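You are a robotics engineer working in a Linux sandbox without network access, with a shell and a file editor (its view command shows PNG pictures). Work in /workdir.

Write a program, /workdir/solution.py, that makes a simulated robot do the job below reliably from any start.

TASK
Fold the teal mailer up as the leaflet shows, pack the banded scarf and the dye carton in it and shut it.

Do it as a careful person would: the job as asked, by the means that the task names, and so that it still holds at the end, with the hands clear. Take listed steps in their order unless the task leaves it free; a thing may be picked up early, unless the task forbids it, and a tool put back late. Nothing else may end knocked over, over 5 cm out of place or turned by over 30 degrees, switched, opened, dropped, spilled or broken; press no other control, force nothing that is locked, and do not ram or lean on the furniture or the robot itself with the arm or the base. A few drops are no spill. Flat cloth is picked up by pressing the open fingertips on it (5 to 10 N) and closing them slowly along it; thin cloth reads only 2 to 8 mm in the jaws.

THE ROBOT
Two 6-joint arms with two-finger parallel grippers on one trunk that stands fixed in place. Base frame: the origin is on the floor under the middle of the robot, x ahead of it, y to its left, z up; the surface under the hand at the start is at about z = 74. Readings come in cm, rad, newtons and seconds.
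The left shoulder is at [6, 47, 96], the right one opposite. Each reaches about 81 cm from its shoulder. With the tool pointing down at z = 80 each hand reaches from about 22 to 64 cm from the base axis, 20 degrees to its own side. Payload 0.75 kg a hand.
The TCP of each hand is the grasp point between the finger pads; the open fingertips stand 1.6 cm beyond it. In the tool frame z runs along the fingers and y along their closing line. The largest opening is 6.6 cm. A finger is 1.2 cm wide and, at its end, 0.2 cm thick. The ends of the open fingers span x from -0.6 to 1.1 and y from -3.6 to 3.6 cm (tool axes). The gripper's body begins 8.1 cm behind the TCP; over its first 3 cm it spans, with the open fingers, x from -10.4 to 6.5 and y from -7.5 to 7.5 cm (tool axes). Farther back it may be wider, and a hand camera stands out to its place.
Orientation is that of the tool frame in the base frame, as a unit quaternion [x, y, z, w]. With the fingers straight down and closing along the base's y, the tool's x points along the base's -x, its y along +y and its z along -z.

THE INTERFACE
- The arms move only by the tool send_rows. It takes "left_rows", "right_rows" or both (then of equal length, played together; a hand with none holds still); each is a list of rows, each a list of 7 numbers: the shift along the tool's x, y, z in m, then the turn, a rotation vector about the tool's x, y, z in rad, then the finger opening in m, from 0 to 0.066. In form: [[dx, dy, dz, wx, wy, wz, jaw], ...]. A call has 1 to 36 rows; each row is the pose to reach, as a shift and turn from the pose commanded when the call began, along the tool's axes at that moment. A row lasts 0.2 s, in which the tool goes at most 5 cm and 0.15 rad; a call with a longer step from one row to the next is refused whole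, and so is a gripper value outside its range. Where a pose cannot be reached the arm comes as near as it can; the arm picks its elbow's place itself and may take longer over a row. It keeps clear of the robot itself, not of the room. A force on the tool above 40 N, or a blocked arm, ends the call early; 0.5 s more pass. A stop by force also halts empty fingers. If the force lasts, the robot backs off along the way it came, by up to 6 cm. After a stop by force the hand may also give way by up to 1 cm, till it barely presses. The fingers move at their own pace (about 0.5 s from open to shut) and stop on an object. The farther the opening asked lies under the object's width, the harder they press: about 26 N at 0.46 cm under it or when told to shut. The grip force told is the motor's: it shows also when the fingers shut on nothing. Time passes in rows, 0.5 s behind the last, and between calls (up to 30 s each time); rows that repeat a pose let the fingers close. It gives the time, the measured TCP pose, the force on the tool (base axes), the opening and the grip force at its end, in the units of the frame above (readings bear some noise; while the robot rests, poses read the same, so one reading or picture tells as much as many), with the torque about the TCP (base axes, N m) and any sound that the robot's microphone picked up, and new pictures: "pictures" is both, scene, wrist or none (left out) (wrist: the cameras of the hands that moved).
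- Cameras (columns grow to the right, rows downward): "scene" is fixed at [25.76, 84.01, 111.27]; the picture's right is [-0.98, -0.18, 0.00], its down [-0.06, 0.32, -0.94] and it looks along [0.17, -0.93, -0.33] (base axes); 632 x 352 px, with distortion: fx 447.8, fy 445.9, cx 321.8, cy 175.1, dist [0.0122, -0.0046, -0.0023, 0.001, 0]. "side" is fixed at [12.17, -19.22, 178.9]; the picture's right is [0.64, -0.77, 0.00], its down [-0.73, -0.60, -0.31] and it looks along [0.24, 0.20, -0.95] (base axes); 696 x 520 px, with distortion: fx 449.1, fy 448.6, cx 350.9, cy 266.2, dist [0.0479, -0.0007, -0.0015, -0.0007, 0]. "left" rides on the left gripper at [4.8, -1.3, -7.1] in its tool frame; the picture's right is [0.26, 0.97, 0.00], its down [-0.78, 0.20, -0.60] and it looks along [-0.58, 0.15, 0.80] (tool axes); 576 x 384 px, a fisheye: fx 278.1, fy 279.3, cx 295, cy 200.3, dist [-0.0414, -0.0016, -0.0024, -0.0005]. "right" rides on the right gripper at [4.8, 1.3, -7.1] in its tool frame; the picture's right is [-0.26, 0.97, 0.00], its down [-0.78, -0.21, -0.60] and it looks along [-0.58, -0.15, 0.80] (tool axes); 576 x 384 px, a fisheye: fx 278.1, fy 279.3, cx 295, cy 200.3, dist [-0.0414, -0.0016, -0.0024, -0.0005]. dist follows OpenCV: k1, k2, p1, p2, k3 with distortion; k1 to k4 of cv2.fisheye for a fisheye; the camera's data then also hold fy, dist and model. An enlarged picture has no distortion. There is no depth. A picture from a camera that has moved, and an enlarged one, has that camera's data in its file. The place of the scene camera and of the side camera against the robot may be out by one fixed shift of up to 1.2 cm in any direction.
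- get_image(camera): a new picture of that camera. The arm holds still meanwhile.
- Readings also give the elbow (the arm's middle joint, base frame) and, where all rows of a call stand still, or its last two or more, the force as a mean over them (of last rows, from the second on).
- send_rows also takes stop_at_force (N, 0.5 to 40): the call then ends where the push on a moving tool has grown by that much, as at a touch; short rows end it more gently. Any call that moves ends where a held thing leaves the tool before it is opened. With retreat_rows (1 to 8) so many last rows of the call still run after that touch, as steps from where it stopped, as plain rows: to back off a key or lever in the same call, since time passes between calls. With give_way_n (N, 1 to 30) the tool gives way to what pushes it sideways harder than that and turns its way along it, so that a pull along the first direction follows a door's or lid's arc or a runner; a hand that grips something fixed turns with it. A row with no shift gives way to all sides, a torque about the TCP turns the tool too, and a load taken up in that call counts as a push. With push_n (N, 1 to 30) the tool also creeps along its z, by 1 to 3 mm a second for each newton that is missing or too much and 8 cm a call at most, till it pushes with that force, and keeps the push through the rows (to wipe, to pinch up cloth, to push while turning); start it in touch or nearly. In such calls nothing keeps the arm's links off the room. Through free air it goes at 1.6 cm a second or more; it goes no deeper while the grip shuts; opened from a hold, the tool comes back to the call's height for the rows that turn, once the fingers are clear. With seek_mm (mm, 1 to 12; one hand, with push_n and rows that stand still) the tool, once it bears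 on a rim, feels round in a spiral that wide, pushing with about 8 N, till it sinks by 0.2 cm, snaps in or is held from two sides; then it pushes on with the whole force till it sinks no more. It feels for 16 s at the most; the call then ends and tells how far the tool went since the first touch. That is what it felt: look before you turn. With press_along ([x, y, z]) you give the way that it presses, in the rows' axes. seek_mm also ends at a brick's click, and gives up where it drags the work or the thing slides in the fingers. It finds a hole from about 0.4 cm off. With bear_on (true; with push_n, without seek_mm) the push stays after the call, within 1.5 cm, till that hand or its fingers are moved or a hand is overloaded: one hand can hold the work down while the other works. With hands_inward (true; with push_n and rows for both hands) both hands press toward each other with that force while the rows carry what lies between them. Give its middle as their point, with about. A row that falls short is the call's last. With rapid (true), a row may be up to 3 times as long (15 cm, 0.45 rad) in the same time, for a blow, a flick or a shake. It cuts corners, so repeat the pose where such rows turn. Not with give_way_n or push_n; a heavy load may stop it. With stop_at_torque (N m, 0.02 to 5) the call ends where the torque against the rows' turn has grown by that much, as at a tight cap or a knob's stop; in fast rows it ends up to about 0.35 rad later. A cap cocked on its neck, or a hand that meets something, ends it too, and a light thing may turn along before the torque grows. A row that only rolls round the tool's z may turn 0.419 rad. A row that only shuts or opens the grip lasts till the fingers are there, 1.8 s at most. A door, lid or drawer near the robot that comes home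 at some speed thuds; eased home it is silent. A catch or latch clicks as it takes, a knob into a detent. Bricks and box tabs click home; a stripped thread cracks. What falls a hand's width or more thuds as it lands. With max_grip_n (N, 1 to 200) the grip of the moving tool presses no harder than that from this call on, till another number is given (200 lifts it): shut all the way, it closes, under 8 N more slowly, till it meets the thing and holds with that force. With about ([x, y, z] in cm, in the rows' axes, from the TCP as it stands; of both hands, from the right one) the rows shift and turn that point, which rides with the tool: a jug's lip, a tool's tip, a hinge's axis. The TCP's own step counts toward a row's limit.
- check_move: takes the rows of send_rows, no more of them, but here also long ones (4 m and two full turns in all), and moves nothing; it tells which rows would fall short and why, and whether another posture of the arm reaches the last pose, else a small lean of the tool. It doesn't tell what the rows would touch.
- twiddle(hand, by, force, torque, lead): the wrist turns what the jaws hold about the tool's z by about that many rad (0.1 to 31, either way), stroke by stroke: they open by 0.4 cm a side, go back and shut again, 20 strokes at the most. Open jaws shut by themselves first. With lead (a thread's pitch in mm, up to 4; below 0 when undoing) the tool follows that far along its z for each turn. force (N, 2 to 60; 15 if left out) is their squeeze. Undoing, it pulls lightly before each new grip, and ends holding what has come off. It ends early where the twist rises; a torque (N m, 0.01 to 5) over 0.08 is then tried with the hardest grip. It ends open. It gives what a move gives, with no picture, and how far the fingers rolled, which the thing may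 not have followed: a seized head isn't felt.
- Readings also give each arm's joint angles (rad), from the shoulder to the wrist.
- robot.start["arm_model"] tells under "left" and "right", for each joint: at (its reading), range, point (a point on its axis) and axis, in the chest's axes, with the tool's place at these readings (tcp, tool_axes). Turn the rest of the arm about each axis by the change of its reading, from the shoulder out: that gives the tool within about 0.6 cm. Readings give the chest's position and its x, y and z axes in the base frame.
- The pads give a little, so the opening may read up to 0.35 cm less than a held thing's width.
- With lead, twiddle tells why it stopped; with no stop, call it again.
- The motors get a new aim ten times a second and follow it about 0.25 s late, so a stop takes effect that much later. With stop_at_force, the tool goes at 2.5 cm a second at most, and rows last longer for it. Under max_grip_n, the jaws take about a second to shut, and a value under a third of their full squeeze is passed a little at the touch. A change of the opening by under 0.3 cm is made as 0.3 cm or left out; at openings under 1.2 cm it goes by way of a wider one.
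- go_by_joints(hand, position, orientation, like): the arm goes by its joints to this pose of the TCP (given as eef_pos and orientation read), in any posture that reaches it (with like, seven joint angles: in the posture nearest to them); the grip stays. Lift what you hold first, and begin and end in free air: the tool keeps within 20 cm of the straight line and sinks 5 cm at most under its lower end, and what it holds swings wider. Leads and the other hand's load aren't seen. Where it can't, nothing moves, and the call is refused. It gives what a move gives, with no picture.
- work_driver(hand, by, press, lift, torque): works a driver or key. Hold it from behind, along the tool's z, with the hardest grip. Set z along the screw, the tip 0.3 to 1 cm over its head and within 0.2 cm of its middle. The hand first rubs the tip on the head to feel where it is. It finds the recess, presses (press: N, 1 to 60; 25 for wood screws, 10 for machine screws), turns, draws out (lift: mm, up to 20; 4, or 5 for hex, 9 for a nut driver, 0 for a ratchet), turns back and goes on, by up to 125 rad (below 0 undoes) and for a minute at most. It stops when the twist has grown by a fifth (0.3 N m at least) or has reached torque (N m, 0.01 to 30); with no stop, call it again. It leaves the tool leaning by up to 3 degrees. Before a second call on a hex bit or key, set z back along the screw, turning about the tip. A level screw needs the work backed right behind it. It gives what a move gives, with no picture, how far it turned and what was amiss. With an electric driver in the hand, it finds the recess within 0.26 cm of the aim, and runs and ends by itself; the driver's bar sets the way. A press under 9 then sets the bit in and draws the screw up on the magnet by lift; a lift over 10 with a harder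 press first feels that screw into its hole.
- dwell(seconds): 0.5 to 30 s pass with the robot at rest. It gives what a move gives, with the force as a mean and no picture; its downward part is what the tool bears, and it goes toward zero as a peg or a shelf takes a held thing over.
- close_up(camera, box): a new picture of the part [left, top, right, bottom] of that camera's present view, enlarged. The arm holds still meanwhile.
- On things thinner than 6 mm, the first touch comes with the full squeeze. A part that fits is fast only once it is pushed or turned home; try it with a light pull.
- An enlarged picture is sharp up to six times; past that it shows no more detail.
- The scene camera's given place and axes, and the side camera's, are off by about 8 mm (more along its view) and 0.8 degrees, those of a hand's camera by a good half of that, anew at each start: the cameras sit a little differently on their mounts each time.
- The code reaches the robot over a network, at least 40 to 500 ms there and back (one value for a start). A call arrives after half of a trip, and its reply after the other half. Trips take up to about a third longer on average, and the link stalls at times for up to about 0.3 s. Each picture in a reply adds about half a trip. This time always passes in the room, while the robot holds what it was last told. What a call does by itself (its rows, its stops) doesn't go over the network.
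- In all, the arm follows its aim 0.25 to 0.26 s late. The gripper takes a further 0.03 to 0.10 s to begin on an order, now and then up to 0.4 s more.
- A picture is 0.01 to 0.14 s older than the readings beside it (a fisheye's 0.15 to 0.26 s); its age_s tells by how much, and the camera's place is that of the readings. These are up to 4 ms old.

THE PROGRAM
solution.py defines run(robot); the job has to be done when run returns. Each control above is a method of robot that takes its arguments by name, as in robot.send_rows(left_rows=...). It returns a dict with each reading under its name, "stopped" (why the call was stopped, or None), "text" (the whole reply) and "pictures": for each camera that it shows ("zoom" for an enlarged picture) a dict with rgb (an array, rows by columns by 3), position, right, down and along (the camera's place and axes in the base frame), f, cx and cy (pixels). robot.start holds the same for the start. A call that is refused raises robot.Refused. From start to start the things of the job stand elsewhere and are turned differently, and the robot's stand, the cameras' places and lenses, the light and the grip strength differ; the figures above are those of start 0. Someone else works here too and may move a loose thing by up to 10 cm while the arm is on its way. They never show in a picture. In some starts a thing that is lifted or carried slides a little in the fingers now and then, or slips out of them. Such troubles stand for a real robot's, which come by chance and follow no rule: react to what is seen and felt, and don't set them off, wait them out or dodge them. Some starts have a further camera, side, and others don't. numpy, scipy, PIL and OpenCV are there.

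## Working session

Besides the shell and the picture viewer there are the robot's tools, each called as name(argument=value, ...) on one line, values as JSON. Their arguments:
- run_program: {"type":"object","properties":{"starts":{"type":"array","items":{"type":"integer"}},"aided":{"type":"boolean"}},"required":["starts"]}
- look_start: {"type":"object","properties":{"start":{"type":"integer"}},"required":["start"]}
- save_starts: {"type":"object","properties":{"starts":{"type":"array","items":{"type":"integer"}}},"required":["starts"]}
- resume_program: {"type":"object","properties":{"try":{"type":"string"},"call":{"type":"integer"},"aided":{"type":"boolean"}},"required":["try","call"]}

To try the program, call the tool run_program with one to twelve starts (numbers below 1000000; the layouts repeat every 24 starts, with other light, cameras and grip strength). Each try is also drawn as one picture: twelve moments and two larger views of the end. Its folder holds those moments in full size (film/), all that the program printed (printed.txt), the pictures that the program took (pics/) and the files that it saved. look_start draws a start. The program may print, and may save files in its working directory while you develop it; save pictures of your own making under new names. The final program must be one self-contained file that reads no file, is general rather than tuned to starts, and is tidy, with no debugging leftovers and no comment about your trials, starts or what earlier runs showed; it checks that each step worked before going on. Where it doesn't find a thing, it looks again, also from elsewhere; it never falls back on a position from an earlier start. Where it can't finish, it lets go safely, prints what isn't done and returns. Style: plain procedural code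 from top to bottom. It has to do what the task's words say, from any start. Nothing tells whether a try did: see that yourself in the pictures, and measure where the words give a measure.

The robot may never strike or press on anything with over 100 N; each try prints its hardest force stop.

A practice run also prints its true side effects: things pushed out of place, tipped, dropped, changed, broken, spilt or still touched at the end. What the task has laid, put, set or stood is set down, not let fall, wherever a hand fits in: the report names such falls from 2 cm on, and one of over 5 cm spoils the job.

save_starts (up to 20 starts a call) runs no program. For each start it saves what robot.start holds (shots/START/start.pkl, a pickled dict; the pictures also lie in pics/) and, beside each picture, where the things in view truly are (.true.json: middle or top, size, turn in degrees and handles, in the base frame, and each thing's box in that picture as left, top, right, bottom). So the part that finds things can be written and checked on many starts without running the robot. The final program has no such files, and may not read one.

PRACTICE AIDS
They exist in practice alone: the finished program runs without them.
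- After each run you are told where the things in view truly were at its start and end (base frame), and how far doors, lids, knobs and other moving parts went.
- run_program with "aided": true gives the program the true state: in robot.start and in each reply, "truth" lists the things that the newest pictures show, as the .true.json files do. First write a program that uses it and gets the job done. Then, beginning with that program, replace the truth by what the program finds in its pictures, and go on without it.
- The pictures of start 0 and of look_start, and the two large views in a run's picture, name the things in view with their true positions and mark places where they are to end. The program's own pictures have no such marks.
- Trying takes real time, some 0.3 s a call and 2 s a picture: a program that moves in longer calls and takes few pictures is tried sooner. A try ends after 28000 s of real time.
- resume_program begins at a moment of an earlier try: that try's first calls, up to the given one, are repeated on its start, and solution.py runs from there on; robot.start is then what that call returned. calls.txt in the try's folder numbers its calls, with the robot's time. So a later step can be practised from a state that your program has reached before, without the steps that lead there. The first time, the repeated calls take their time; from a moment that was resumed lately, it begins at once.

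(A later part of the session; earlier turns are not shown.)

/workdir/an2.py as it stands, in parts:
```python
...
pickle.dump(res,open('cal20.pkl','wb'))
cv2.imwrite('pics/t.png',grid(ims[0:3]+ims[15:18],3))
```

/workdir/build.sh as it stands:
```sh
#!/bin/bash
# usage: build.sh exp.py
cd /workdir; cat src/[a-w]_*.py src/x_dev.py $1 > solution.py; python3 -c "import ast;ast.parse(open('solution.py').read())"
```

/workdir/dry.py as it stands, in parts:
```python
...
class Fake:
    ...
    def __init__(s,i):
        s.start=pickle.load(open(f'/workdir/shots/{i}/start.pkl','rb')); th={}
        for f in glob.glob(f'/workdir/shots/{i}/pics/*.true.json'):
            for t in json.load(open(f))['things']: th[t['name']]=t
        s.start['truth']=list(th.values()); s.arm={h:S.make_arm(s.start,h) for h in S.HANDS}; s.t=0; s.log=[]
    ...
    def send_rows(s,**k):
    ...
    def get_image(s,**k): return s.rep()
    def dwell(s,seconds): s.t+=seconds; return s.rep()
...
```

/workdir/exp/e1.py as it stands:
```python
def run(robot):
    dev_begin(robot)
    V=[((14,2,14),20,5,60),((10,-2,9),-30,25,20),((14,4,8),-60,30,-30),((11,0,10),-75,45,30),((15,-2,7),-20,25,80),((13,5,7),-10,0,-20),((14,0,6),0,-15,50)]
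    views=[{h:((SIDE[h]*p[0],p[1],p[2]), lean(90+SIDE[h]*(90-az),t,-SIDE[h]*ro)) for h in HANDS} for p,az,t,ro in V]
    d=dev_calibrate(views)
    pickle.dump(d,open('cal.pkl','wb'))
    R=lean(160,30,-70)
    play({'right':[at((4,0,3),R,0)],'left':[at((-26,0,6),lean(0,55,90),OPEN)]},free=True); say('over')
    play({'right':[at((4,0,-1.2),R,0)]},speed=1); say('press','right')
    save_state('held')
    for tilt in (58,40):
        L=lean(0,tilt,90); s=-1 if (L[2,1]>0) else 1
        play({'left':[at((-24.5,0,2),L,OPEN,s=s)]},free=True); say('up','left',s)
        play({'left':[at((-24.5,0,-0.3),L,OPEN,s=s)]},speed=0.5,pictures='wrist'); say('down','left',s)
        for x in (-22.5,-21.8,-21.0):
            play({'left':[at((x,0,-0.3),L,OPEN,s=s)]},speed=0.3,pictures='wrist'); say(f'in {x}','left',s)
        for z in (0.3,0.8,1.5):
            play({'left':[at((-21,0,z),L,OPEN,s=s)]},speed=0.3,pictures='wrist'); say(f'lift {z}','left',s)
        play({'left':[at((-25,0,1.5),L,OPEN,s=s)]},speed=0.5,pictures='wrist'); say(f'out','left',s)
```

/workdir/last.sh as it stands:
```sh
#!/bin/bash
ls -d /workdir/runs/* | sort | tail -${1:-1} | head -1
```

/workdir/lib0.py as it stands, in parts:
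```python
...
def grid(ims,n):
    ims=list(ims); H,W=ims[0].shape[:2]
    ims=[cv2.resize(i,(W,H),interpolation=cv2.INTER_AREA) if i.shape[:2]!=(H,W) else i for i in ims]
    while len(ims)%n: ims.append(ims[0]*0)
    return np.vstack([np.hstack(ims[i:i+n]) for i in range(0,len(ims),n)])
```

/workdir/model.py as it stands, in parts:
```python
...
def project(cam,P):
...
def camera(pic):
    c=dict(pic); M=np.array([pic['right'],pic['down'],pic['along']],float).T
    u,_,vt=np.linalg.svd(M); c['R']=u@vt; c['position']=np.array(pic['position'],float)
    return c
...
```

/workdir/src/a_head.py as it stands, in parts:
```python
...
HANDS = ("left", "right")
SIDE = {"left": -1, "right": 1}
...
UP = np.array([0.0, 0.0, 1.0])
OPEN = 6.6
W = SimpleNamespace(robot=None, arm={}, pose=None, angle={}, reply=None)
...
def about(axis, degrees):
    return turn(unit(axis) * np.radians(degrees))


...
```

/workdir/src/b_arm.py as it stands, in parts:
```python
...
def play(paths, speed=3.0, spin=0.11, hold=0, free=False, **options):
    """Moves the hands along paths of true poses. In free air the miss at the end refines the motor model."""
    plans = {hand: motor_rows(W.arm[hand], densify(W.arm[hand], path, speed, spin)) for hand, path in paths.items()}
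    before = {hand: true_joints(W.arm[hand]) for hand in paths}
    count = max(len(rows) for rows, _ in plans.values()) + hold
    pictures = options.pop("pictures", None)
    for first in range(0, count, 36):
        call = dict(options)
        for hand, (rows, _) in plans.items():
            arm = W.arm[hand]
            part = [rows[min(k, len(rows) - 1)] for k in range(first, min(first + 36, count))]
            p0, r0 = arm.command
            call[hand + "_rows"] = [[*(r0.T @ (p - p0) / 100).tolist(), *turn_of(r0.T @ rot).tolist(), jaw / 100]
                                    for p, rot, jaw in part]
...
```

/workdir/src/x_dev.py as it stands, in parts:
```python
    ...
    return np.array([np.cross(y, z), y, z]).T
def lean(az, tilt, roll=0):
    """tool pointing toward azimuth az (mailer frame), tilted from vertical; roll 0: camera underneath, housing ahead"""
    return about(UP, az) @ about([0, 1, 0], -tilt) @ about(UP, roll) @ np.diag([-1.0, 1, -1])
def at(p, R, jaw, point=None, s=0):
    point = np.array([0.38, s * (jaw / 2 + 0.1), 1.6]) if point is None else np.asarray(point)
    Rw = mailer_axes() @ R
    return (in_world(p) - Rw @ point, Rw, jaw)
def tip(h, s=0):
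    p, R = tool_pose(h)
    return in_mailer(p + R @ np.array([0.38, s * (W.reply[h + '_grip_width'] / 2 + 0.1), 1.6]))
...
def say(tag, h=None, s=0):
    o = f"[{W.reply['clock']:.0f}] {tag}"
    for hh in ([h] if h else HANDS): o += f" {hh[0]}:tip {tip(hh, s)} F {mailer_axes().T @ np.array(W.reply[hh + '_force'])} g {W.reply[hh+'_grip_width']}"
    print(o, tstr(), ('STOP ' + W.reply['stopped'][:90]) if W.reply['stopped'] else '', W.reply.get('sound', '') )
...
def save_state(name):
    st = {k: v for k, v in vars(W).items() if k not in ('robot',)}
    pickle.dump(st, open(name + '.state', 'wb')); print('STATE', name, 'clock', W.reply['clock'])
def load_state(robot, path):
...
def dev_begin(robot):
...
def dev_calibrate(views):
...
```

```bash
cd /workdir; python3 - <<'E'
s=open('src/x_dev.py').read()
a=s.index('def lean'); b=s.index('def at(')
s=s[:a]+'''def lean(az, tilt, housing):
    """tool tilted from vertical toward azimuth az (mailer frame); its housing faces azimuth housing"""
    return about([np.sin(np.radians(az)), -np.cos(np.radians(az)), 0], tilt) @ about(UP, housing) @ np.diag([-1.0, 1, -1])
def mir(h, az): return az if h == 'left' else 180 - az
'''+s[b:]
s+='''
def std_cal():
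    V=[((14,2,14),30,5,90),((10,-2,9),-20,25,40),((14,2,8),90,25,30),((11,-3,10),-60,20,-20),((13,-2,7),-20,30,70),((13,2,7),30,10,10),((14,0,6),100,20,80)]
    return dev_calibrate([{h:((SIDE[h]*p[0],p[1],p[2]), lean(mir(h,az),t,mir(h,ho))) for h in HANDS} for p,az,t,ho in V])
'''
open('src/x_dev.py','w').write(s)
s=open('exp/e1.py').read()
a=s.index('    V=['); b=s.index('    pickle.dump')
s=s[:a]+'    d=std_cal()\n'+s[b:]
s=s.replace('lean(160,30,-70)','lean(160,20,90)')
open('exp/e1.py','w').write(s)
E
./build.sh exp/e1.py; python3 dry.py 7 -v 2>&1 | cut -c1-100 | head -40
```

```text
left mount [ 4.79 -1.18 -7.  ] 1.0
right mount [ 5.02  1.62 -7.52] 0.9861111111111112
    left q [ 36.  10. 110.   2.  55.  39.] min q5 55 max dq 6
    right q [52. 38. 64.  1. 73. 47.] min q5 71 max dq 7
    left q [ 32.  15. 119.  35.  44. -39.] min q5 44 max dq 9
    right q [ 50.  39.  77.  27.  56. -18.] min q5 56 max dq 8
    left q [ 48.  13. 125. -39.  32.  24.] min q5 31 max dq 13
    right q [ 61.  37.  83. -28.  50.  12.] min q5 49 max dq 8
    left q [ 35.  19. 108.  21.  62. -82.] min q5 30 max dq 14
    right q [ 51.  46.  59.  20.  80. -67.] min q5 49 max dq 9
    left q [ 25.  17. 124.  46.  44. -26.] min q5 44 max dq 4
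    right q [45. 37. 87. 37. 51. -1.] min q5 51 max dq 5
    left q [ 37.  16. 117.   5.  37. -43.] min q5 37 max dq 4
    right q [ 53.  41.  73.   2.  56. -33.] min q5 52 max dq 4
    left q [ 49.  16. 124. -32.  35.  68.] min q5 30 max dq 10
    right q [ 61.  40.  80. -23.  54.  59.] min q5 49 max dq 8
{'left': array([0., 0., 0., 0., 0., 0.]), 'right': array([0., 0., 0., 0., 0., 0.])}
    left q [-13.  25. 136.  69.  60. -68.] min q5 17 max dq 29
    right q [58. 50. 66.  8. 45. 49.] min q5 45 max dq 7
[25] over l:tip [-26.   0.   6.] F [0. 0. 0.] g 6.6000000000000005 r:tip [ 4. -0.  3.] F [0. 0. 0.] 
    right q [58. 55. 65.  8. 41. 48.] min q5 41 max dq 1
[27] press r:tip [ 4.   0.  -1.2] F [0. 0. 0.] g 0.0   
STATE held clock 26.7
    left q [ -8.  29. 136.  78.  60. -73.] min q5 60 max dq 4
[28] up l:tip [-24.5  -0.    2. ] F [0. 0. 0.] g 6.6000000000000005   
    left q [ -8.  34. 135.  80.  59. -78.] min q5 59 max dq 1
[30] down l:tip [-24.5   0.   -0.3] F [0. 0. 0.] g 6.6000000000000005   
    left q [ -4.  34. 135.  84.  58. -77.] min q5 58 max dq 1
[32] in -22.5 l:tip [-22.5  -0.   -0.3] F [0. 0. 0.] g 6.6000000000000005   
    left q [ -2.  34. 135.  85.  58. -77.] min q5 58 max dq 0
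[33] in -21.8 l:tip [-21.8  -0.   -0.3] F [0. 0. 0.] g 6.6000000000000005   
    left q [ -0.  34. 135.  87.  58. -77.] min q5 58 max dq 1
[34] in -21.0 l:tip [-21.   -0.   -0.3] F [0. 0. 0.] g 6.6000000000000005   
    left q [ -0.  33. 135.  86.  58. -76.] min q5 58 max dq 1
[35] lift 0.3 l:tip [-21.   -0.    0.3] F [0. 0. 0.] g 6.6000000000000005   
    left q [ -0.  32. 136.  86.  58. -75.] min q5 58 max dq 1
[36] lift 0.8 l:tip [-21.   -0.    0.8] F [0. 0. 0.] g 6.6000000000000005   
    left q [ -0.  30. 136.  85.  58. -74.] min q5 58 max dq 1
[38] lift 1.5 l:tip [-21.   -0.    1.5] F [0. 0. 0.] g 6.6000000000000005   
    left q [ -9.  30. 136.  77.  60. -74.] min q5 58 max dq 1
```

run_program(starts=[7], aided=true)

```text
start 7: the program ran to its end; ended at 64 s after 29 calls; force stops 3, the hardest at 46 N; side effects: order box is still touched; picture: runs/008_start7/film.png
truly, at the start (base frame, cm): teal mailer middle [35.8, 9.8, 74.1], turned -86.0 degrees; banded scarf middle [40.0, -25.9, 75.8], turned 88.0 degrees; teal mailer inside top [36.2, 9.9, 74.3], turned -86.0 degrees; dye carton middle [49.9, -26.9, 75.8], turned 79.0 degrees; teal mailer left outer wall middle [34.9, 22.3, 74.1], turned to -0.0 degrees (shut 90.0, open 0.0); teal mailer left back ear middle [43.6, 21.9, 74.1], turned to 0.0 degrees (shut 90.0, open 0.0); teal mailer back wall middle [44.6, 10.5, 74.1], turned to -0.0 degrees (shut 90.0, open 0.0); teal mailer left wall top middle [34.6, 25.8, 74.1], turned to 0.0 degrees (shut 90.0, open 0.0); teal mailer left front ear middle [26.3, 20.6, 74.1], turned to -0.0 degrees (shut 90.0, open 0.0); teal mailer front wall middle [27.1, 9.2, 74.1], turned to 0.0 degrees (shut 90.0, open 0.0); teal mailer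 left inner wall middle [34.4, 29.2, 74.1], turned to 0.0 degrees (shut 90.0, open 0.0); teal mailer left lid wing middle [52.5, 21.6, 74.1], turned to 0.0 degrees (shut 90.0, open 0.0); teal mailer lid middle [53.2, 11.1, 74.1], turned to -0.0 degrees (shut 90.0, open 0.0); goods board middle [45.0, -26.4, 74.4], turned 84.0 degrees; teal mailer right back ear middle [45.3, -1.0, 74.1], turned to 0.0 degrees (shut 90.0, open 0.0); teal mailer right outer wall middle [36.7, -2.6, 74.1], turned to -0.0 degrees (shut 90.0, open 0.0)
truly, at the end (base frame, cm): teal mailer middle [36.9, 8.2, 74.1], turned -85.0 degrees; banded scarf middle [40.0, -25.9, 75.8], turned 88.0 degrees; teal mailer inside top [37.3, 8.3, 74.3], turned -85.0 degrees; dye carton middle [49.9, -26.9, 75.8], turned 79.0 degrees; teal mailer left inner wall middle [35.1, 27.6, 74.2], turned to 0.2 degrees (shut 90.0, open 0.0); teal mailer back wall middle [45.7, 9.0, 74.1], turned to -0.0 degrees (shut 90.0, open 0.0); teal mailer front wall middle [28.1, 7.5, 74.2], turned to 0.1 degrees (shut 90.0, open 0.0); teal mailer right outer wall middle [38.0, -4.2, 74.2], turned to 0.0 degrees (shut 90.0, open 0.0); teal mailer left wall top middle [35.4, 24.2, 74.2], turned to 0.0 degrees (shut 90.0, open 0.0); teal mailer right back ear middle [46.6, -2.4, 74.2], turned to 0.0 degrees (shut 90.0, open 0.0); teal mailer right front ear middle [29.3, -4.0, 74.2], turned to 0.0 degrees (shut 90.0, open 0.0); teal mailer left outer wall middle [35.7, 20.7, 74.2], turned to 0.0 degrees (shut 90.0, open 0.0); teal mailer right wall top middle [38.3, -7.7, 74.2], turned to -0.0 degrees (shut 90.0, open 0.0); teal mailer left back ear middle [44.5, 20.5, 74.2], turned to 0.2 degrees (shut 90.0, open 0.0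); teal mailer left front ear middle [27.2, 18.9, 74.2], turned to -0.0 degrees (shut 90.0, open 0.0); teal mailer right inner wall middle [38.6, -11.1, 74.2], turned to -0.0 degrees (shut 90.0, open 0.0)
truly, parts that move: teal mailer left outer wall turns from 90 (shut) to 0 (open) degrees: -0 at the start, -0 to 0.5 on the way, 0 at the end; teal mailer left back ear turns from 90 (shut) to 0 (open) degrees: 0 at the start, 0 to 0.2 on the way, 0.2 at the end; teal mailer back wall turns from 90 (shut) to 0 (open) degrees: -0 at the start, -0 to -0 on the way, -0 at the end; teal mailer left wall top turns from 90 (shut) to 0 (open) degrees: 0 at the start, 0 to 6.6 on the way, 0 at the end; teal mailer left front ear turns from 90 (shut) to 0 (open) degrees: -0 at the start, -0 to -0 on the way, -0 at the end; teal mailer front wall turns from 90 (shut) to 0 (open) degrees: 0 at the start, 0 to 0.2 on the way, 0.1 at the end; teal mailer left inner wall turns from 90 (shut) to 0 (open) degrees: 0 at the start, 0 to 6.5 on the way, 0.2 at the end; teal mailer left lid wing turns from 90 (shut) to 0 (open) degrees: 0 at the start, 0 to 0 on the way, 0 at the end
.09 -6.8   3.7 ] g 6.6 r:tip [3.96 0.08 3.06] F [ 13.39 -11.24   2.9 ] g 0.0  | M [0.  0.  0.1] yaw -0 tilt 0  
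[33] press r:tip [3.65 0.28 0.48] F [ 15.25 -10.57  15.5 ] g 0.0  | M [-0.67  0.45  0.1 ] yaw -0 tilt 0  
STATE held clock 33.0
[34] up l:tip [-24.59   0.3    1.98] F [-0.9  -1.34  4.3 ] g 6.6  | M [-0.67  0.45  0.1 ] yaw -0 tilt 0  
[36] down l:tip [-24.34  -0.01   0.17] F [-6.43 -9.54 20.5 ] g 6.45  | M [-0.77  0.46  0.1 ] yaw -0 tilt 0  
[38] in -22.5 l:tip [-23.09   0.71   0.15] F [-17.82  -0.87  16.2 ] g 6.48  | M [-0.45  0.64  0.1 ] yaw -0 tilt 0  
[39] in -21.8 l:tip [-22.55   0.77   0.11] F [-18.62  -3.61  20.  ] g 6.48  | M [0.05 0.7  0.1 ] yaw -0 tilt 0  
[41] in -21.0 l:tip [-21.72   0.9    0.1 ] F [-18.1   -3.25  16.  ] g 6.51  | M [0.87 0.84 0.1 ] yaw -0 tilt 0  
[42] lift 0.3 l:tip [-21.55   0.12   0.28] F [-10.88   7.34  -9.1 ] g 6.6  | M [0.97 0.83 0.1 ] yaw 1 tilt 0  
[43] lift 0.8 l:tip [-21.58   0.18   0.8 ] F [-9.97  2.15 -7.7 ] g 6.6 liw=3 lwt=3 | M [0.97 0.83 0.1 ] yaw -0 tilt 0  
[45] lift 1.5 l:tip [-21.4    0.29   1.54] F [-5.97  7.27 -8.9 ] g 6.6 liw=6 lwt=7 | M [1.07 0.92 0.1 ] yaw -0 tilt 0  
[47] out l:tip [-25.02  -0.03   1.49] F [ 0.76 -5.87  4.8 ] g 6.6  | M [1.07 0.92 0.1 ] yaw -0 tilt 0  
[48] up l:tip [-24.5   -0.11   2.15] F [-1.09 -1.12 -7.3 ] g 6.6  | M [1.07 0.92 0.1 ] yaw -0 tilt 0  
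[50] down l:tip [-24.46  -0.13   0.14] F [ -9.57 -13.92  27.1 ] g 6.48  | M [1.07 0.92 0.1 ] yaw -0 tilt 0  
[52] in -22.5 l:tip [-24.39  -0.03   0.14] F [-1.32 -0.2   3.8 ] g 6.57  | M [1.07 0.92 0.1 ] yaw -0 tilt 0 STOP stopped in row 4 (left hand): the force on the tool passed its limit at 46 N (the readings 
[53] in -21.8 l:tip [-24.11   0.18   0.14] F [1.84 1.77 1.4 ] g 6.57  | M [0.97 0.93 0.1 ] yaw -0 tilt 0 STOP stopped in row 5 (left hand): the force on the tool passed its limit at 41 N (the readings 
[55] in -21.0 l:tip [-23.85   0.38   0.17] F [2.25 0.63 2.1 ] g 6.57  | M [0.97 0.93 0.1 ] yaw -0 tilt 0 STOP stopped in row 6 (left hand): the force on the tool passed its limit at 41 N (the readings 
[58] lift 0.3 l:tip [-21.21  -0.02   0.19] F [-6.16 -5.85  6.1 ] g 6.6  | M [1.48 0.99 0.1 ] yaw 1 tilt 0  
[59] lift 0.8 l:tip [-21.05  -0.07   0.65] F [ 0.7   2.65 -7.6 ] g 6.6  | M [1.68 0.98 0.1 ] yaw 1 tilt 0  
[61] lift 1.5 l:tip [-20.98  -0.12   1.33] F [ 1.7   7.99 -9.1 ] g 6.6  | M [1.68 0.98 0.1 ] yaw 1 tilt 0  
[63] out l:tip [-24.98  -0.07   1.49] F [ 1.14  5.83 -7.4 ] g 6.6  | M [1.68 0.98 0.1 ] yaw 1 tilt 0
```

```bash
cd /workdir; cat $(./last.sh)/printed.txt | cut -c1-220
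```

```text
left mount [ 4.79 -1.18 -7.  ] 1.0
right mount [ 5.02  1.62 -7.52] 0.9861111111111112
left 405 pred err [-0.14  0.29 -0.09] track err [-0.24  0.3  -0.86] bias [ 0.09 -0.55 -0.13 -0.03 -0.12  0.24]
right 384 pred err [-0.19  0.78 -0.15] track err [-0.41 -0.46 -1.49] bias [ 0.01 -0.62 -0.29 -0.08  0.   -0.08]
left 426 pred err [0.09 0.06 0.12] track err [-0.44  0.16 -0.55] bias [ 0.1  -0.93 -0.23 -0.11 -0.4   0.28]
right 420 pred err [ 0.16 -0.38 -0.34] track err [-0.14 -0.17 -0.84] bias [-0.03 -1.05 -0.29  0.06 -0.03 -0.11]
left 411 pred err [-0.06 -0.3   0.35] track err [-0.18  0.04 -0.37] bias [ 0.04 -1.23 -0.15 -0.39 -0.56  0.43]
right 351 pred err [ 0.15 -0.03  0.35] track err [-0.14 -0.35 -0.59] bias [ 0.01 -1.31 -0.35 -0.07 -0.27 -0.09]
left 393 pred err [ 0.03 -0.11  0.16] track err [ 0.28  0.1  -0.05] bias [ 0.08 -1.15 -0.23 -0.15 -0.17  0.33]
right 393 pred err [ 0.   -0.09  0.08] track err [0.24 0.02 0.03] bias [ 0.09 -1.29 -0.33 -0.06 -0.09  0.02]
left 494 pred err [0.11 0.03 0.13] track err [0.05 0.02 0.04] bias [ 0.08 -1.1  -0.23 -0.09 -0.11  0.08]
right 490 pred err [ 0.14 -0.04  0.18] track err [-0.05  0.   -0.47] bias [ 0.07 -1.63 -0.17 -0.02 -0.15  0.08]
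left 482 pred err [ 0.19 -0.32  0.3 ] track err [-0.03 -0.04  0.03] bias [ 0.02 -1.1  -0.21  0.02 -0.16  0.15]
right 430 pred err [-0.11  0.01 -0.09] track err [0.07 0.1  0.19] bias [ 0.04 -1.51 -0.23  0.07  0.03  0.13]
left 259 pred err [ 0.01 -0.09  0.12] track err [ 0.11 -0.06 -0.1 ] bias [-0.   -1.1  -0.03  0.13 -0.25 -0.03]
right 252 pred err [0.01 0.04 0.08] track err [ 0.03 -0.01  0.09] bias [ 0.05 -1.49 -0.16  0.03 -0.08 -0.04]
{'left': array([-1.35, -0.1 , -0.2 ,  2.86,  1.02, -6.64]), 'right': array([ 1.29,  0.13,  0.06, -2.51, -1.35,  2.61])}
[31] over l:tip [-26.17   0.2    5.8 ] F [ 1.09 -6.8   3.7 ] g 6.6 r:tip [3.96 0.08 3.06] F [ 13.39 -11.24   2.9 ] g 0.0  | M [0.  0.  0.1] yaw -0 tilt 0  
[33] press r:tip [3.65 0.28 0.48] F [ 15.25 -10.57  15.5 ] g 0.0  | M [-0.67  0.45  0.1 ] yaw -0 tilt 0  
STATE held clock 33.0
[34] up l:tip [-24.59   0.3    1.98] F [-0.9  -1.34  4.3 ] g 6.6  | M [-0.67  0.45  0.1 ] yaw -0 tilt 0  
[36] down l:tip [-24.34  -0.01   0.17] F [-6.43 -9.54 20.5 ] g 6.45  | M [-0.77  0.46  0.1 ] yaw -0 tilt 0  
[38] in -22.5 l:tip [-23.09   0.71   0.15] F [-17.82  -0.87  16.2 ] g 6.48  | M [-0.45  0.64  0.1 ] yaw -0 tilt 0  
[39] in -21.8 l:tip [-22.55   0.77   0.11] F [-18.62  -3.61  20.  ] g 6.48  | M [0.05 0.7  0.1 ] yaw -0 tilt 0  
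[41] in -21.0 l:tip [-21.72   0.9    0.1 ] F [-18.1   -3.25  16.  ] g 6.51  | M [0.87 0.84 0.1 ] yaw -0 tilt 0  
[42] lift 0.3 l:tip [-21.55   0.12   0.28] F [-10.88   7.34  -9.1 ] g 6.6  | M [0.97 0.83 0.1 ] yaw 1 tilt 0  
[43] lift 0.8 l:tip [-21.58   0.18   0.8 ] F [-9.97  2.15 -7.7 ] g 6.6 liw=3 lwt=3 | M [0.97 0.83 0.1 ] yaw -0 tilt 0  
[45] lift 1.5 l:tip [-21.4    0.29   1.54] F [-5.97  7.27 -8.9 ] g 6.6 liw=6 lwt=7 | M [1.07 0.92 0.1 ] yaw -0 tilt 0  
[47] out l:tip [-25.02  -0.03   1.49] F [ 0.76 -5.87  4.8 ] g 6.6  | M [1.07 0.92 0.1 ] yaw -0 tilt 0  
[48] up l:tip [-24.5   -0.11   2.15] F [-1.09 -1.12 -7.3 ] g 6.6  | M [1.07 0.92 0.1 ] yaw -0 tilt 0  
[50] down l:tip [-24.46  -0.13   0.14] F [ -9.57 -13.92  27.1 ] g 6.48  | M [1.07 0.92 0.1 ] yaw -0 tilt 0  
[52] in -22.5 l:tip [-24.39  -0.03   0.14] F [-1.32 -0.2   3.8 ] g 6.57  | M [1.07 0.92 0.1 ] yaw -0 tilt 0 STOP stopped in row 4 (left hand): the force on the tool passed its limit at 46 N (the readings 
[53] in -21.8 l:tip [-24.11   0.18   0.14] F [1.84 1.77 1.4 ] g 6.57  | M [0.97 0.93 0.1 ] yaw -0 tilt 0 STOP stopped in row 5 (left hand): the force on the tool passed its limit at 41 N (the readings 
[55] in -21.0 l:tip [-23.85   0.38   0.17] F [2.25 0.63 2.1 ] g 6.57  | M [0.97 0.93 0.1 ] yaw -0 tilt 0 STOP stopped in row 6 (left hand): the force on the tool passed its limit at 41 N (the readings 
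[58] lift 0.3 l:tip [-21.21  -0.02   0.19] F [-6.16 -5.85  6.1 ] g 6.6  | M [1.48 0.99 0.1 ] yaw 1 tilt 0  
[59] lift 0.8 l:tip [-21.05  -0.07   0.65] F [ 0.7   2.65 -7.6 ] g 6.6  | M [1.68 0.98 0.1 ] yaw 1 tilt 0  
[61] lift 1.5 l:tip [-20.98  -0.12   1.33] F [ 1.7   7.99 -9.1 ] g 6.6  | M [1.68 0.98 0.1 ] yaw 1 tilt 0  
[63] out l:tip [-24.98  -0.07   1.49] F [ 1.14  5.83 -7.4 ] g 6.6  | M [1.68 0.98 0.1 ] yaw 1 tilt 0  
```

```bash
cd /workdir; cat > map0.py <<'E'
from lib0 import *
from model import *
ims=[]
for i in range(24):
    s=pickle.load(open(f'shots/{i}/start.pkl','rb')); c=camera(s['pictures']['side'])
    S=3; xs=np.arange(95,5,-1/S); ys=np.arange(55,-55,-1/S); Y,X=np.meshgrid(ys,xs)
    u=project(c,np.stack([X,Y,X*0+74],-1)).astype('f4'); im=cv2.remap(c['rgb'][:,:,::-1].copy(),u[...,0],u[...,1],cv2.INTER_LINEAR)
    for x in (20,40,60,70,80): cv2.line(im,(0,(95-x)*S),(999,(95-x)*S),(0,0,255) if x in(20,60) else (255,0,0))
    cv2.line(im,(55*S,0),(55*S,999),(255,0,0)); cv2.putText(im,str(i),(5,20),0,0.7,(0,255,255),2)
    ims.append(im)
cv2.imwrite('pics/t.png',grid(ims,6))
E
python3 map0.py
```

```text
(no output)
```

View /workdir/pics/t.png

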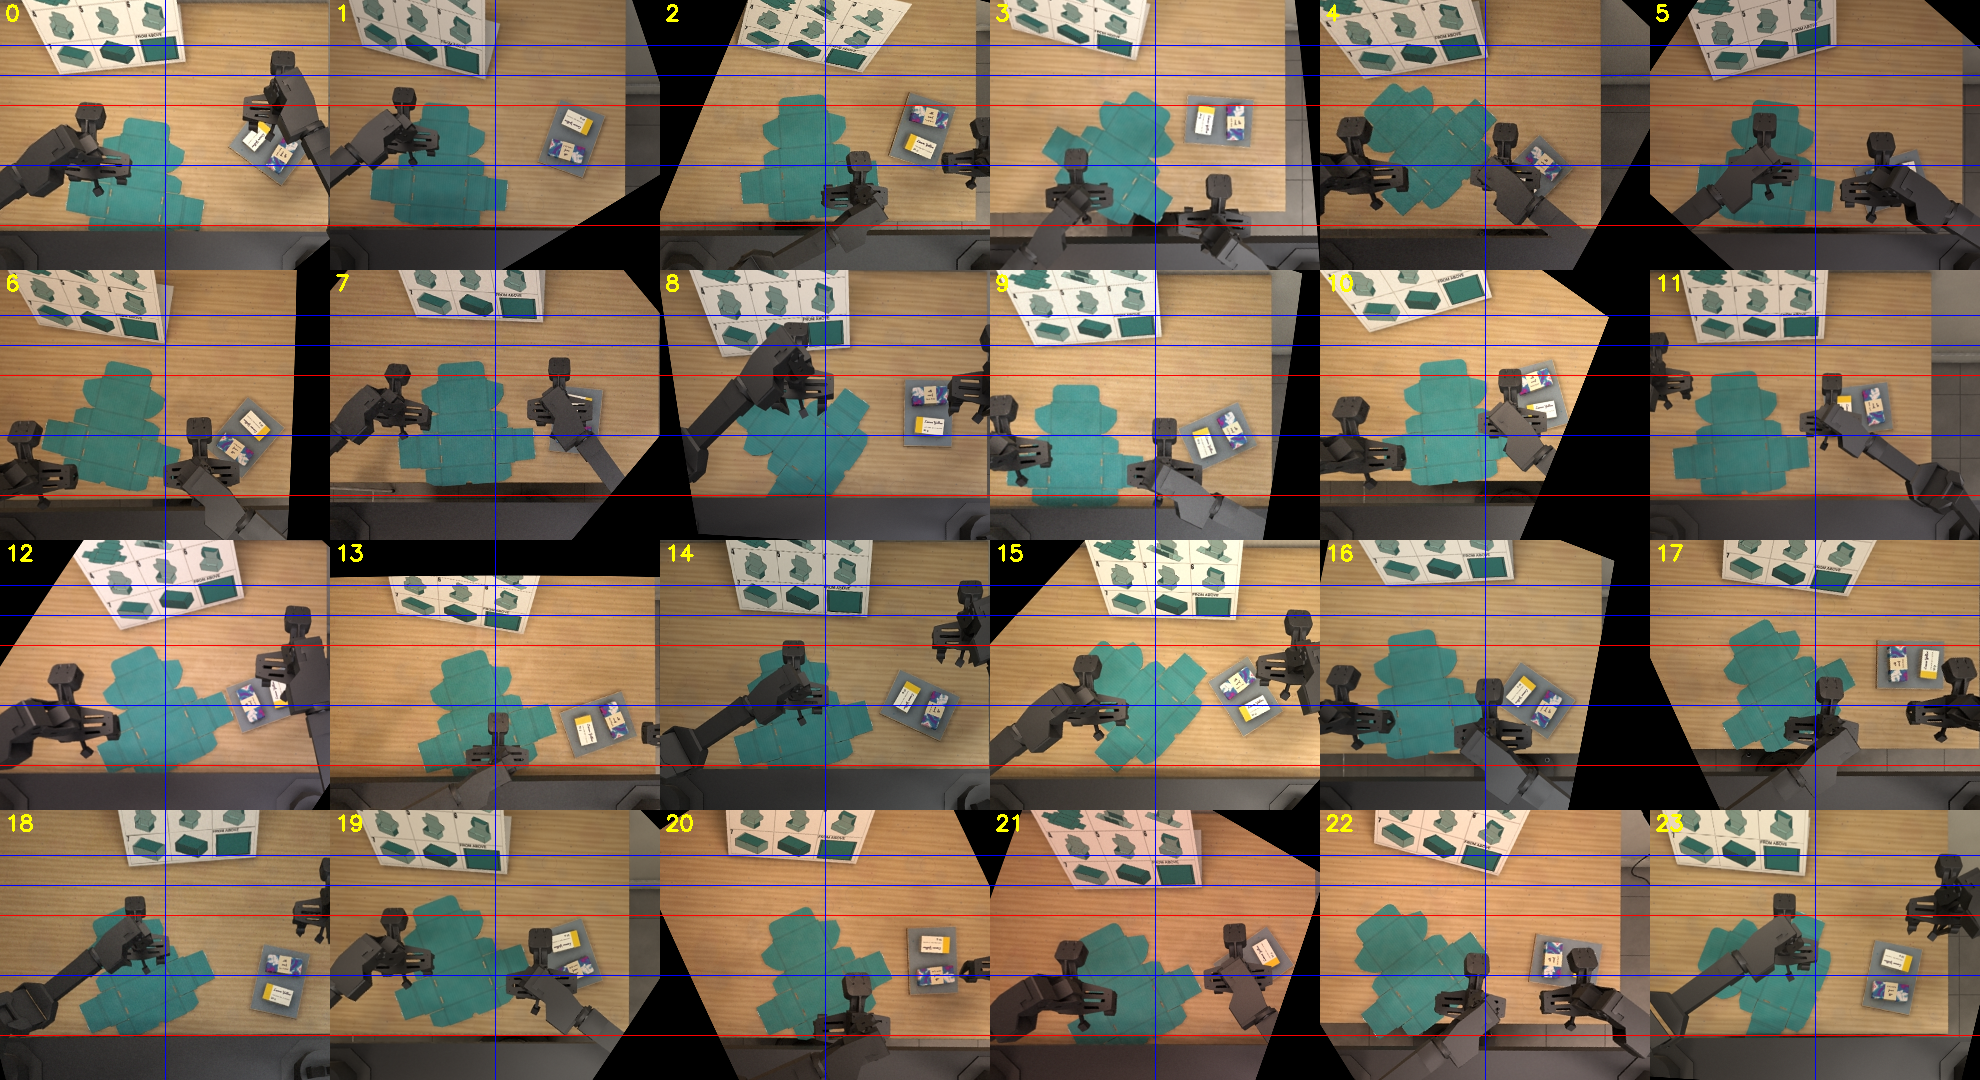

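```bash
cd /workdir; cat >> src/x_dev.py <<'E'
LOG=[]
_take=take_readings
def take_readings(reply):
    _take(reply); LOG.append(({h:(a.command,a.offset.copy(),a.bias.copy()) for h,a in W.arm.items()},{k:v for k,v in reply.items() if k not in('pictures','text')}))
def peek(tag,h=None,s=0,cam='scene'):
    r=W.robot.get_image(camera=cam); W.reply=dict(W.reply,truth=r.get('truth',[])); say(tag,h,s)
def hold_down(h,force):
    arm=W.arm[h]; d=arm.command[1].T@(-UP)
    take_readings(W.robot.send_rows(**{h+'_rows':[[0,0,0,0,0,0,arm.jaw/100]]*5},push_n=force,press_along=d.tolist(),bear_on=True))
def low_finger(R): return -1 if R[2,1]>0 else 1
E
cat > exp/e2.py <<'E'
def run(robot):
  try:
    dev_begin(robot); std_cal(); save_state('cal')
    R=lean(150,25,170); L=lean(0,25,90); s=low_finger(L); Y=8.3
    play({'right':[at((3,Y,2),R,OPEN)],'left':[at((-16,Y,3),L,OPEN,s=s)]},free=True)
    play({'right':[at((3,Y,0.5),R,OPEN)]},speed=0.5); say('near','right')
    hold_down('right',15); say('press','right'); print(W.reply['text'][:0],[k for k in W.reply if k not in robot.start])
    save_state('held')
    def arc(a,r): return (-9-r*np.cos(np.radians(a)),Y,0.12+r*np.sin(np.radians(a)))
    def look(tag): peek(tag,'left',s,'left')
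    play({'left':[at((-14.9,Y,1),L,OPEN,s=s)]},free=True,speed=1)
    play({'left':[at((-14.9,Y,-0.15),L,OPEN,s=s)]},speed=0.4); say('down','left',s); z=tip('left',s)[2]+0.03
    play({'left':[at((-14.9,Y,z),L,OPEN,s=s),at((-13.9,Y,z),L,OPEN,s=s)]},speed=0.3); look('in')
    play({'left':[at(arc(a,4.85),L,OPEN,s=s) for a in range(5,21,5)]},speed=0.5); look('20')
    play({'left':[at(arc(a,4.8),L,OPEN,s=s) for a in range(25,46,5)]},speed=0.5); look('45')
    play({'left':[at(arc(45,7),L,OPEN,s=s)]},speed=1); look('rel')
    robot.dwell(seconds=5); look('rel+5')
    save_state('lifted')
    L=lean(0,50,90)
    play({'left':[at((-16,Y,3),L,OPEN,s=s),at((-15,Y,0.4),L,OPEN,s=s),at((-12.8,Y,0.4),L,OPEN,s=s)]},speed=1); look('under')
    for top in (60,90,120,150):
        play({'left':[at(arc(a,3.8),lean(0,50-min(a,120)/4,90),OPEN,s=s) for a in range(10,top+1,10)]},speed=1); look(f'at {top}')
        play({'left':[at(arc(a,3.8),lean(0,50-min(a,120)/4,90),OPEN,s=s) for a in range(top,9,-10)]},speed=1.5); look(f'rel {top}')
    robot.dwell(seconds=10); look('+10')
    robot.dwell(seconds=30); look('+40')
  finally: pickle.dump((robot.start,LOG),open('log.pkl','wb'))
E
./build.sh exp/e2.py; python3 dry.py 7 2>&1 | cut -c1-100 | tail
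```

```text
left mount [ 4.79 -1.18 -7.  ] 1.0
right mount [ 5.02  1.62 -7.52] 0.9861111111111112
{'left': array([0., 0., 0., 0., 0., 0.]), 'right': array([0., 0., 0., 0., 0., 0.])}
STATE cal clock 22.1
 []
STATE held clock 28.200000000000003
STATE lifted clock 37.20000000000001
```

run_program(starts=[7], aided=true)

```text
start 7: the program ran to its end; ended at 120 s after 46 calls; force stops 1, the hardest at 40 N; side effects: order box is still touched; order box left back ear is still touched; order box left side is still touched; picture: runs/009_start7/film.png
truly, at the start (base frame, cm): teal mailer middle [35.8, 9.8, 74.1], turned -86.0 degrees; banded scarf middle [40.0, -25.9, 75.8], turned 88.0 degrees; teal mailer inside top [36.2, 9.9, 74.3], turned -86.0 degrees; dye carton middle [49.9, -26.9, 75.8], turned 79.0 degrees; teal mailer left outer wall middle [34.9, 22.3, 74.1], turned to -0.0 degrees (shut 90.0, open 0.0); teal mailer left back ear middle [43.6, 21.9, 74.1], turned to 0.0 degrees (shut 90.0, open 0.0); teal mailer back wall middle [44.6, 10.5, 74.1], turned to -0.0 degrees (shut 90.0, open 0.0); teal mailer left wall top middle [34.6, 25.8, 74.1], turned to 0.0 degrees (shut 90.0, open 0.0); teal mailer left front ear middle [26.3, 20.6, 74.1], turned to -0.0 degrees (shut 90.0, open 0.0); teal mailer front wall middle [27.1, 9.2, 74.1], turned to 0.0 degrees (shut 90.0, open 0.0); teal mailer left inner wall middle [34.4, 29.2, 74.1], turned to 0.0 degrees (shut 90.0, open 0.0); teal mailer left lid wing middle [52.5, 21.6, 74.1], turned to 0.0 degrees (shut 90.0, open 0.0); teal mailer lid middle [53.2, 11.1, 74.1], turned to -0.0 degrees (shut 90.0, open 0.0); goods board middle [45.0, -26.4, 74.4], turned 84.0 degrees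; teal mailer right back ear middle [45.3, -1.0, 74.1], turned to 0.0 degrees (shut 90.0, open 0.0); teal mailer right outer wall middle [36.7, -2.6, 74.1], turned to -0.0 degrees (shut 90.0, open 0.0)
truly, at the end (base frame, cm): teal mailer middle [37.4, 10.3, 74.1], turned -86.0 degrees; banded scarf middle [40.0, -25.9, 75.8], turned 88.0 degrees; teal mailer inside top [37.8, 10.4, 74.3], turned -86.0 degrees; dye carton middle [49.9, -26.9, 75.8], turned 79.0 degrees; teal mailer back wall middle [46.2, 10.9, 74.2], turned to 0.0 degrees (shut 90.0, open 0.0); teal mailer left back ear middle [45.3, 22.4, 74.1], turned to -0.0 degrees (shut 90.0, open 0.0); teal mailer left outer wall middle [36.6, 22.8, 74.1], turned to 0.0 degrees (shut 90.0, open 0.0); teal mailer right back ear middle [46.8, -0.6, 74.2], turned to 0.1 degrees (shut 90.0, open 0.0); teal mailer left wall top middle [36.4, 26.3, 74.1], turned to -0.0 degrees (shut 90.0, open 0.0); teal mailer lid middle [54.8, 11.5, 74.2], turned to -0.0 degrees (shut 90.0, open 0.0); teal mailer left inner wall middle [36.1, 29.7, 74.1], turned to 0.0 degrees (shut 90.0, open 0.0); teal mailer right lid wing middle [55.6, 1.0, 74.2], turned to 0.0 degrees (shut 90.0, open 0.0); teal mailer left lid wing middle [54.2, 22.0, 74.2], turned to 0.1 degrees (shut 90.0, open 0.0); teal mailer right outer wall middle [38.3, -2.1, 74.2], turned to 0.1 degrees (shut 90.0, open 0.0); teal mailer right wall top middle [38.5, -5.6, 74.2], turned to -0.0 degrees (shut 90.0, open 0.0); teal mailer left front ear middle [28.0, 21.2, 74.2], turned to 0.0 degrees (shut 90.0, open 0.0)
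truly, parts that move: teal mailer left outer wall turns from 90 (shut) to 0 (open) degrees: -0 at the start, -0 to 0.2 on the way, 0 at the end; teal mailer left back ear turns from 90 (shut) to 0 (open) degrees: 0 at the start, -0.1 to 0.2 on the way, -0 at the end; teal mailer back wall turns from 90 (shut) to 0 (open) degrees: -0 at the start, -0 to 0.2 on the way, 0 at the end; teal mailer left wall top turns from 90 (shut) to 0 (open) degrees: 0 at the start, -0.1 to 0 on the way, -0 at the end; teal mailer left front ear turns from 90 (shut) to 0 (open) degrees: -0 at the start, -0 to -0 on the way, 0 at the end; teal mailer front wall turns from 90 (shut) to 0 (open) degrees: 0 at the start, 0 to 0 on the way, 0 at the end; teal mailer left inner wall turns from 90 (shut) to 0 (open) degrees: 0 at the start, 0 to 0 on the way, 0 at the end; teal mailer left lid wing turns from 90 (shut) to 0 (open) degrees: 0 at the start, 0 to 0.1 on the way, 0.1 at the end
2] bias [ 0.02 -1.53 -0.01 -0.08 -0.29  0.08]
{'left': array([-1.34, -0.07, -0.27,  2.79,  1.12, -6.58]), 'right': array([ 1.26,  0.08,  0.12, -2.44, -1.5 ,  2.55])}
STATE cal clock 27.7
[32] near r:tip [2.73 8.48 1.07] F [ 16.46 -14.48   8.4 ] g 6.6  | M [-0.19  0.11  0.1 ] yaw -0 tilt 0  
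[34] press r:tip [2.34 8.9  1.16] F [ 16.97 -14.41  16.8 ] g 6.6  | M [-0.67  0.45  0.1 ] yaw -0 tilt 0  
 ['left_mean force', 'right_mean force', 'right_still pressing with', "right joints allow a turn about the tool's z of"]
STATE held clock 34.1
[37] down l:tip [-14.74   8.46   0.4 ] F [-6.51 -7.93 14.8 ] g 6.6  | M [-0.76  0.56  0.1 ] yaw -0 tilt 0  
[39] in l:tip [-14.     8.41   0.47] F [-7.71 -9.15  6.  ] g 6.6  | M [-0.75  0.66  0.1 ] yaw -0 tilt 0  
[40] 20 l:tip [-13.58   8.16   1.48] F [-0.57 -0.96 -6.6 ] g 6.6  | M [-0.75  0.66  0.1 ] yaw -0 tilt 0  
[42] 45 l:tip [-12.44   8.21   3.33] F [-0.54 -1.86 -6.8 ] g 6.6  | M [-0.85  0.67  0.1 ] yaw -0 tilt 0  
[44] rel l:tip [-13.93   8.28   4.85] F [ 6.01  9.27 -6.5 ] g 6.6  | M [-0.85  0.67  0.1 ] yaw -0 tilt 0  
[44] rel+5 l:tip [-13.93   8.28   4.85] F [ 6.01  9.27 -6.5 ] g 6.6  | M [-0.85  0.67  0.1 ] yaw -0 tilt 0  
STATE lifted clock 43.8
[53] under l:tip [-12.71   8.81   0.51] F [-4.93 -6.85  7.9 ] g 6.57  | M [-0.85  0.67  0.1 ] yaw -0 tilt 0  
[55] at 60 l:tip [-10.9    8.11   3.23] F [-1.43 -0.29 -5.4 ] g 6.6  | M [-0.85  0.67  0.1 ] yaw -0 tilt 0  
[57] rel 60 l:tip [-12.9    8.33   0.68] F [1.22 0.21 2.8 ] g 6.6  | M [-0.85  0.67  0.1 ] yaw -0 tilt 0  
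[60] at 90 l:tip [-9.01  8.    3.39] F [-7.03 -9.5   2.5 ] g 6.6  | M [-0.84  0.77  0.1 ] yaw -0 tilt 0  
[63] rel 90 l:tip [-12.75   8.36   0.57] F [1.54 1.79 4.3 ] g 6.6  | M [-0.84  0.77  0.1 ] yaw -0 tilt 0  
[66] at 120 l:tip [-9.48 10.15  3.8 ] F [-32.93  -7.15  12.7 ] g 6.6 row=1 | M [-0.71  1.26  0.2 ] yaw -0 tilt 0  
[70] rel 120 l:tip [-12.76   8.33   0.65] F [1.82 1.57 3.1 ] g 6.6 row=1 | M [-0.71  1.26  0.2 ] yaw -0 tilt 0  
[74] at 150 l:tip [-9.04 10.87  3.58] F [-13.7   -3.48   6.9 ] g 6.6 row=1 | M [-0.48  1.64  0.2 ] yaw -0 tilt 0 STOP stopped in row 15 (left hand): the force on the tool passed its limit at 40 N (the reading 
[78] rel 150 l:tip [-12.94   8.03   0.51] F [1.73 2.98 3.  ] g 6.6  | M [-0.38  1.63  0.1 ] yaw -0 tilt 0  
[78] +10 l:tip [-12.94   8.03   0.51] F [1.73 2.98 3.  ] g 6.6  | M [-0.38  1.63  0.1 ] yaw -0 tilt 0  
[78] +40 l:tip [-12.94   8.03   0.51] F [1.73 2.98 3.  ] g 6.6  | M [-0.38  1.63  0.1 ] yaw -0 tilt 0
```

```bash
cd /workdir; tail -n +18 $(./last.sh)/printed.txt | cut -c1-220
```

```text
STATE cal clock 27.7
[32] near r:tip [2.73 8.48 1.07] F [ 16.46 -14.48   8.4 ] g 6.6  | M [-0.19  0.11  0.1 ] yaw -0 tilt 0  
[34] press r:tip [2.34 8.9  1.16] F [ 16.97 -14.41  16.8 ] g 6.6  | M [-0.67  0.45  0.1 ] yaw -0 tilt 0  
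 ['left_mean force', 'right_mean force', 'right_still pressing with', "right joints allow a turn about the tool's z of"]
STATE held clock 34.1
[37] down l:tip [-14.74   8.46   0.4 ] F [-6.51 -7.93 14.8 ] g 6.6  | M [-0.76  0.56  0.1 ] yaw -0 tilt 0  
[39] in l:tip [-14.     8.41   0.47] F [-7.71 -9.15  6.  ] g 6.6  | M [-0.75  0.66  0.1 ] yaw -0 tilt 0  
[40] 20 l:tip [-13.58   8.16   1.48] F [-0.57 -0.96 -6.6 ] g 6.6  | M [-0.75  0.66  0.1 ] yaw -0 tilt 0  
[42] 45 l:tip [-12.44   8.21   3.33] F [-0.54 -1.86 -6.8 ] g 6.6  | M [-0.85  0.67  0.1 ] yaw -0 tilt 0  
[44] rel l:tip [-13.93   8.28   4.85] F [ 6.01  9.27 -6.5 ] g 6.6  | M [-0.85  0.67  0.1 ] yaw -0 tilt 0  
[44] rel+5 l:tip [-13.93   8.28   4.85] F [ 6.01  9.27 -6.5 ] g 6.6  | M [-0.85  0.67  0.1 ] yaw -0 tilt 0  
STATE lifted clock 43.8
[53] under l:tip [-12.71   8.81   0.51] F [-4.93 -6.85  7.9 ] g 6.57  | M [-0.85  0.67  0.1 ] yaw -0 tilt 0  
[55] at 60 l:tip [-10.9    8.11   3.23] F [-1.43 -0.29 -5.4 ] g 6.6  | M [-0.85  0.67  0.1 ] yaw -0 tilt 0  
[57] rel 60 l:tip [-12.9    8.33   0.68] F [1.22 0.21 2.8 ] g 6.6  | M [-0.85  0.67  0.1 ] yaw -0 tilt 0  
[60] at 90 l:tip [-9.01  8.    3.39] F [-7.03 -9.5   2.5 ] g 6.6  | M [-0.84  0.77  0.1 ] yaw -0 tilt 0  
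[63] rel 90 l:tip [-12.75   8.36   0.57] F [1.54 1.79 4.3 ] g 6.6  | M [-0.84  0.77  0.1 ] yaw -0 tilt 0  
[66] at 120 l:tip [-9.48 10.15  3.8 ] F [-32.93  -7.15  12.7 ] g 6.6 row=1 | M [-0.71  1.26  0.2 ] yaw -0 tilt 0  
[70] rel 120 l:tip [-12.76   8.33   0.65] F [1.82 1.57 3.1 ] g 6.6 row=1 | M [-0.71  1.26  0.2 ] yaw -0 tilt 0  
[74] at 150 l:tip [-9.04 10.87  3.58] F [-13.7   -3.48   6.9 ] g 6.6 row=1 | M [-0.48  1.64  0.2 ] yaw -0 tilt 0 STOP stopped in row 15 (left hand): the force on the tool passed its limit at 40 N (the reading 
[78] rel 150 l:tip [-12.94   8.03   0.51] F [1.73 2.98 3.  ] g 6.6  | M [-0.38  1.63  0.1 ] yaw -0 tilt 0  
[78] +10 l:tip [-12.94   8.03   0.51] F [1.73 2.98 3.  ] g 6.6  | M [-0.38  1.63  0.1 ] yaw -0 tilt 0  
[78] +40 l:tip [-12.94   8.03   0.51] F [1.73 2.98 3.  ] g 6.6  | M [-0.38  1.63  0.1 ] yaw -0 tilt 0  
```

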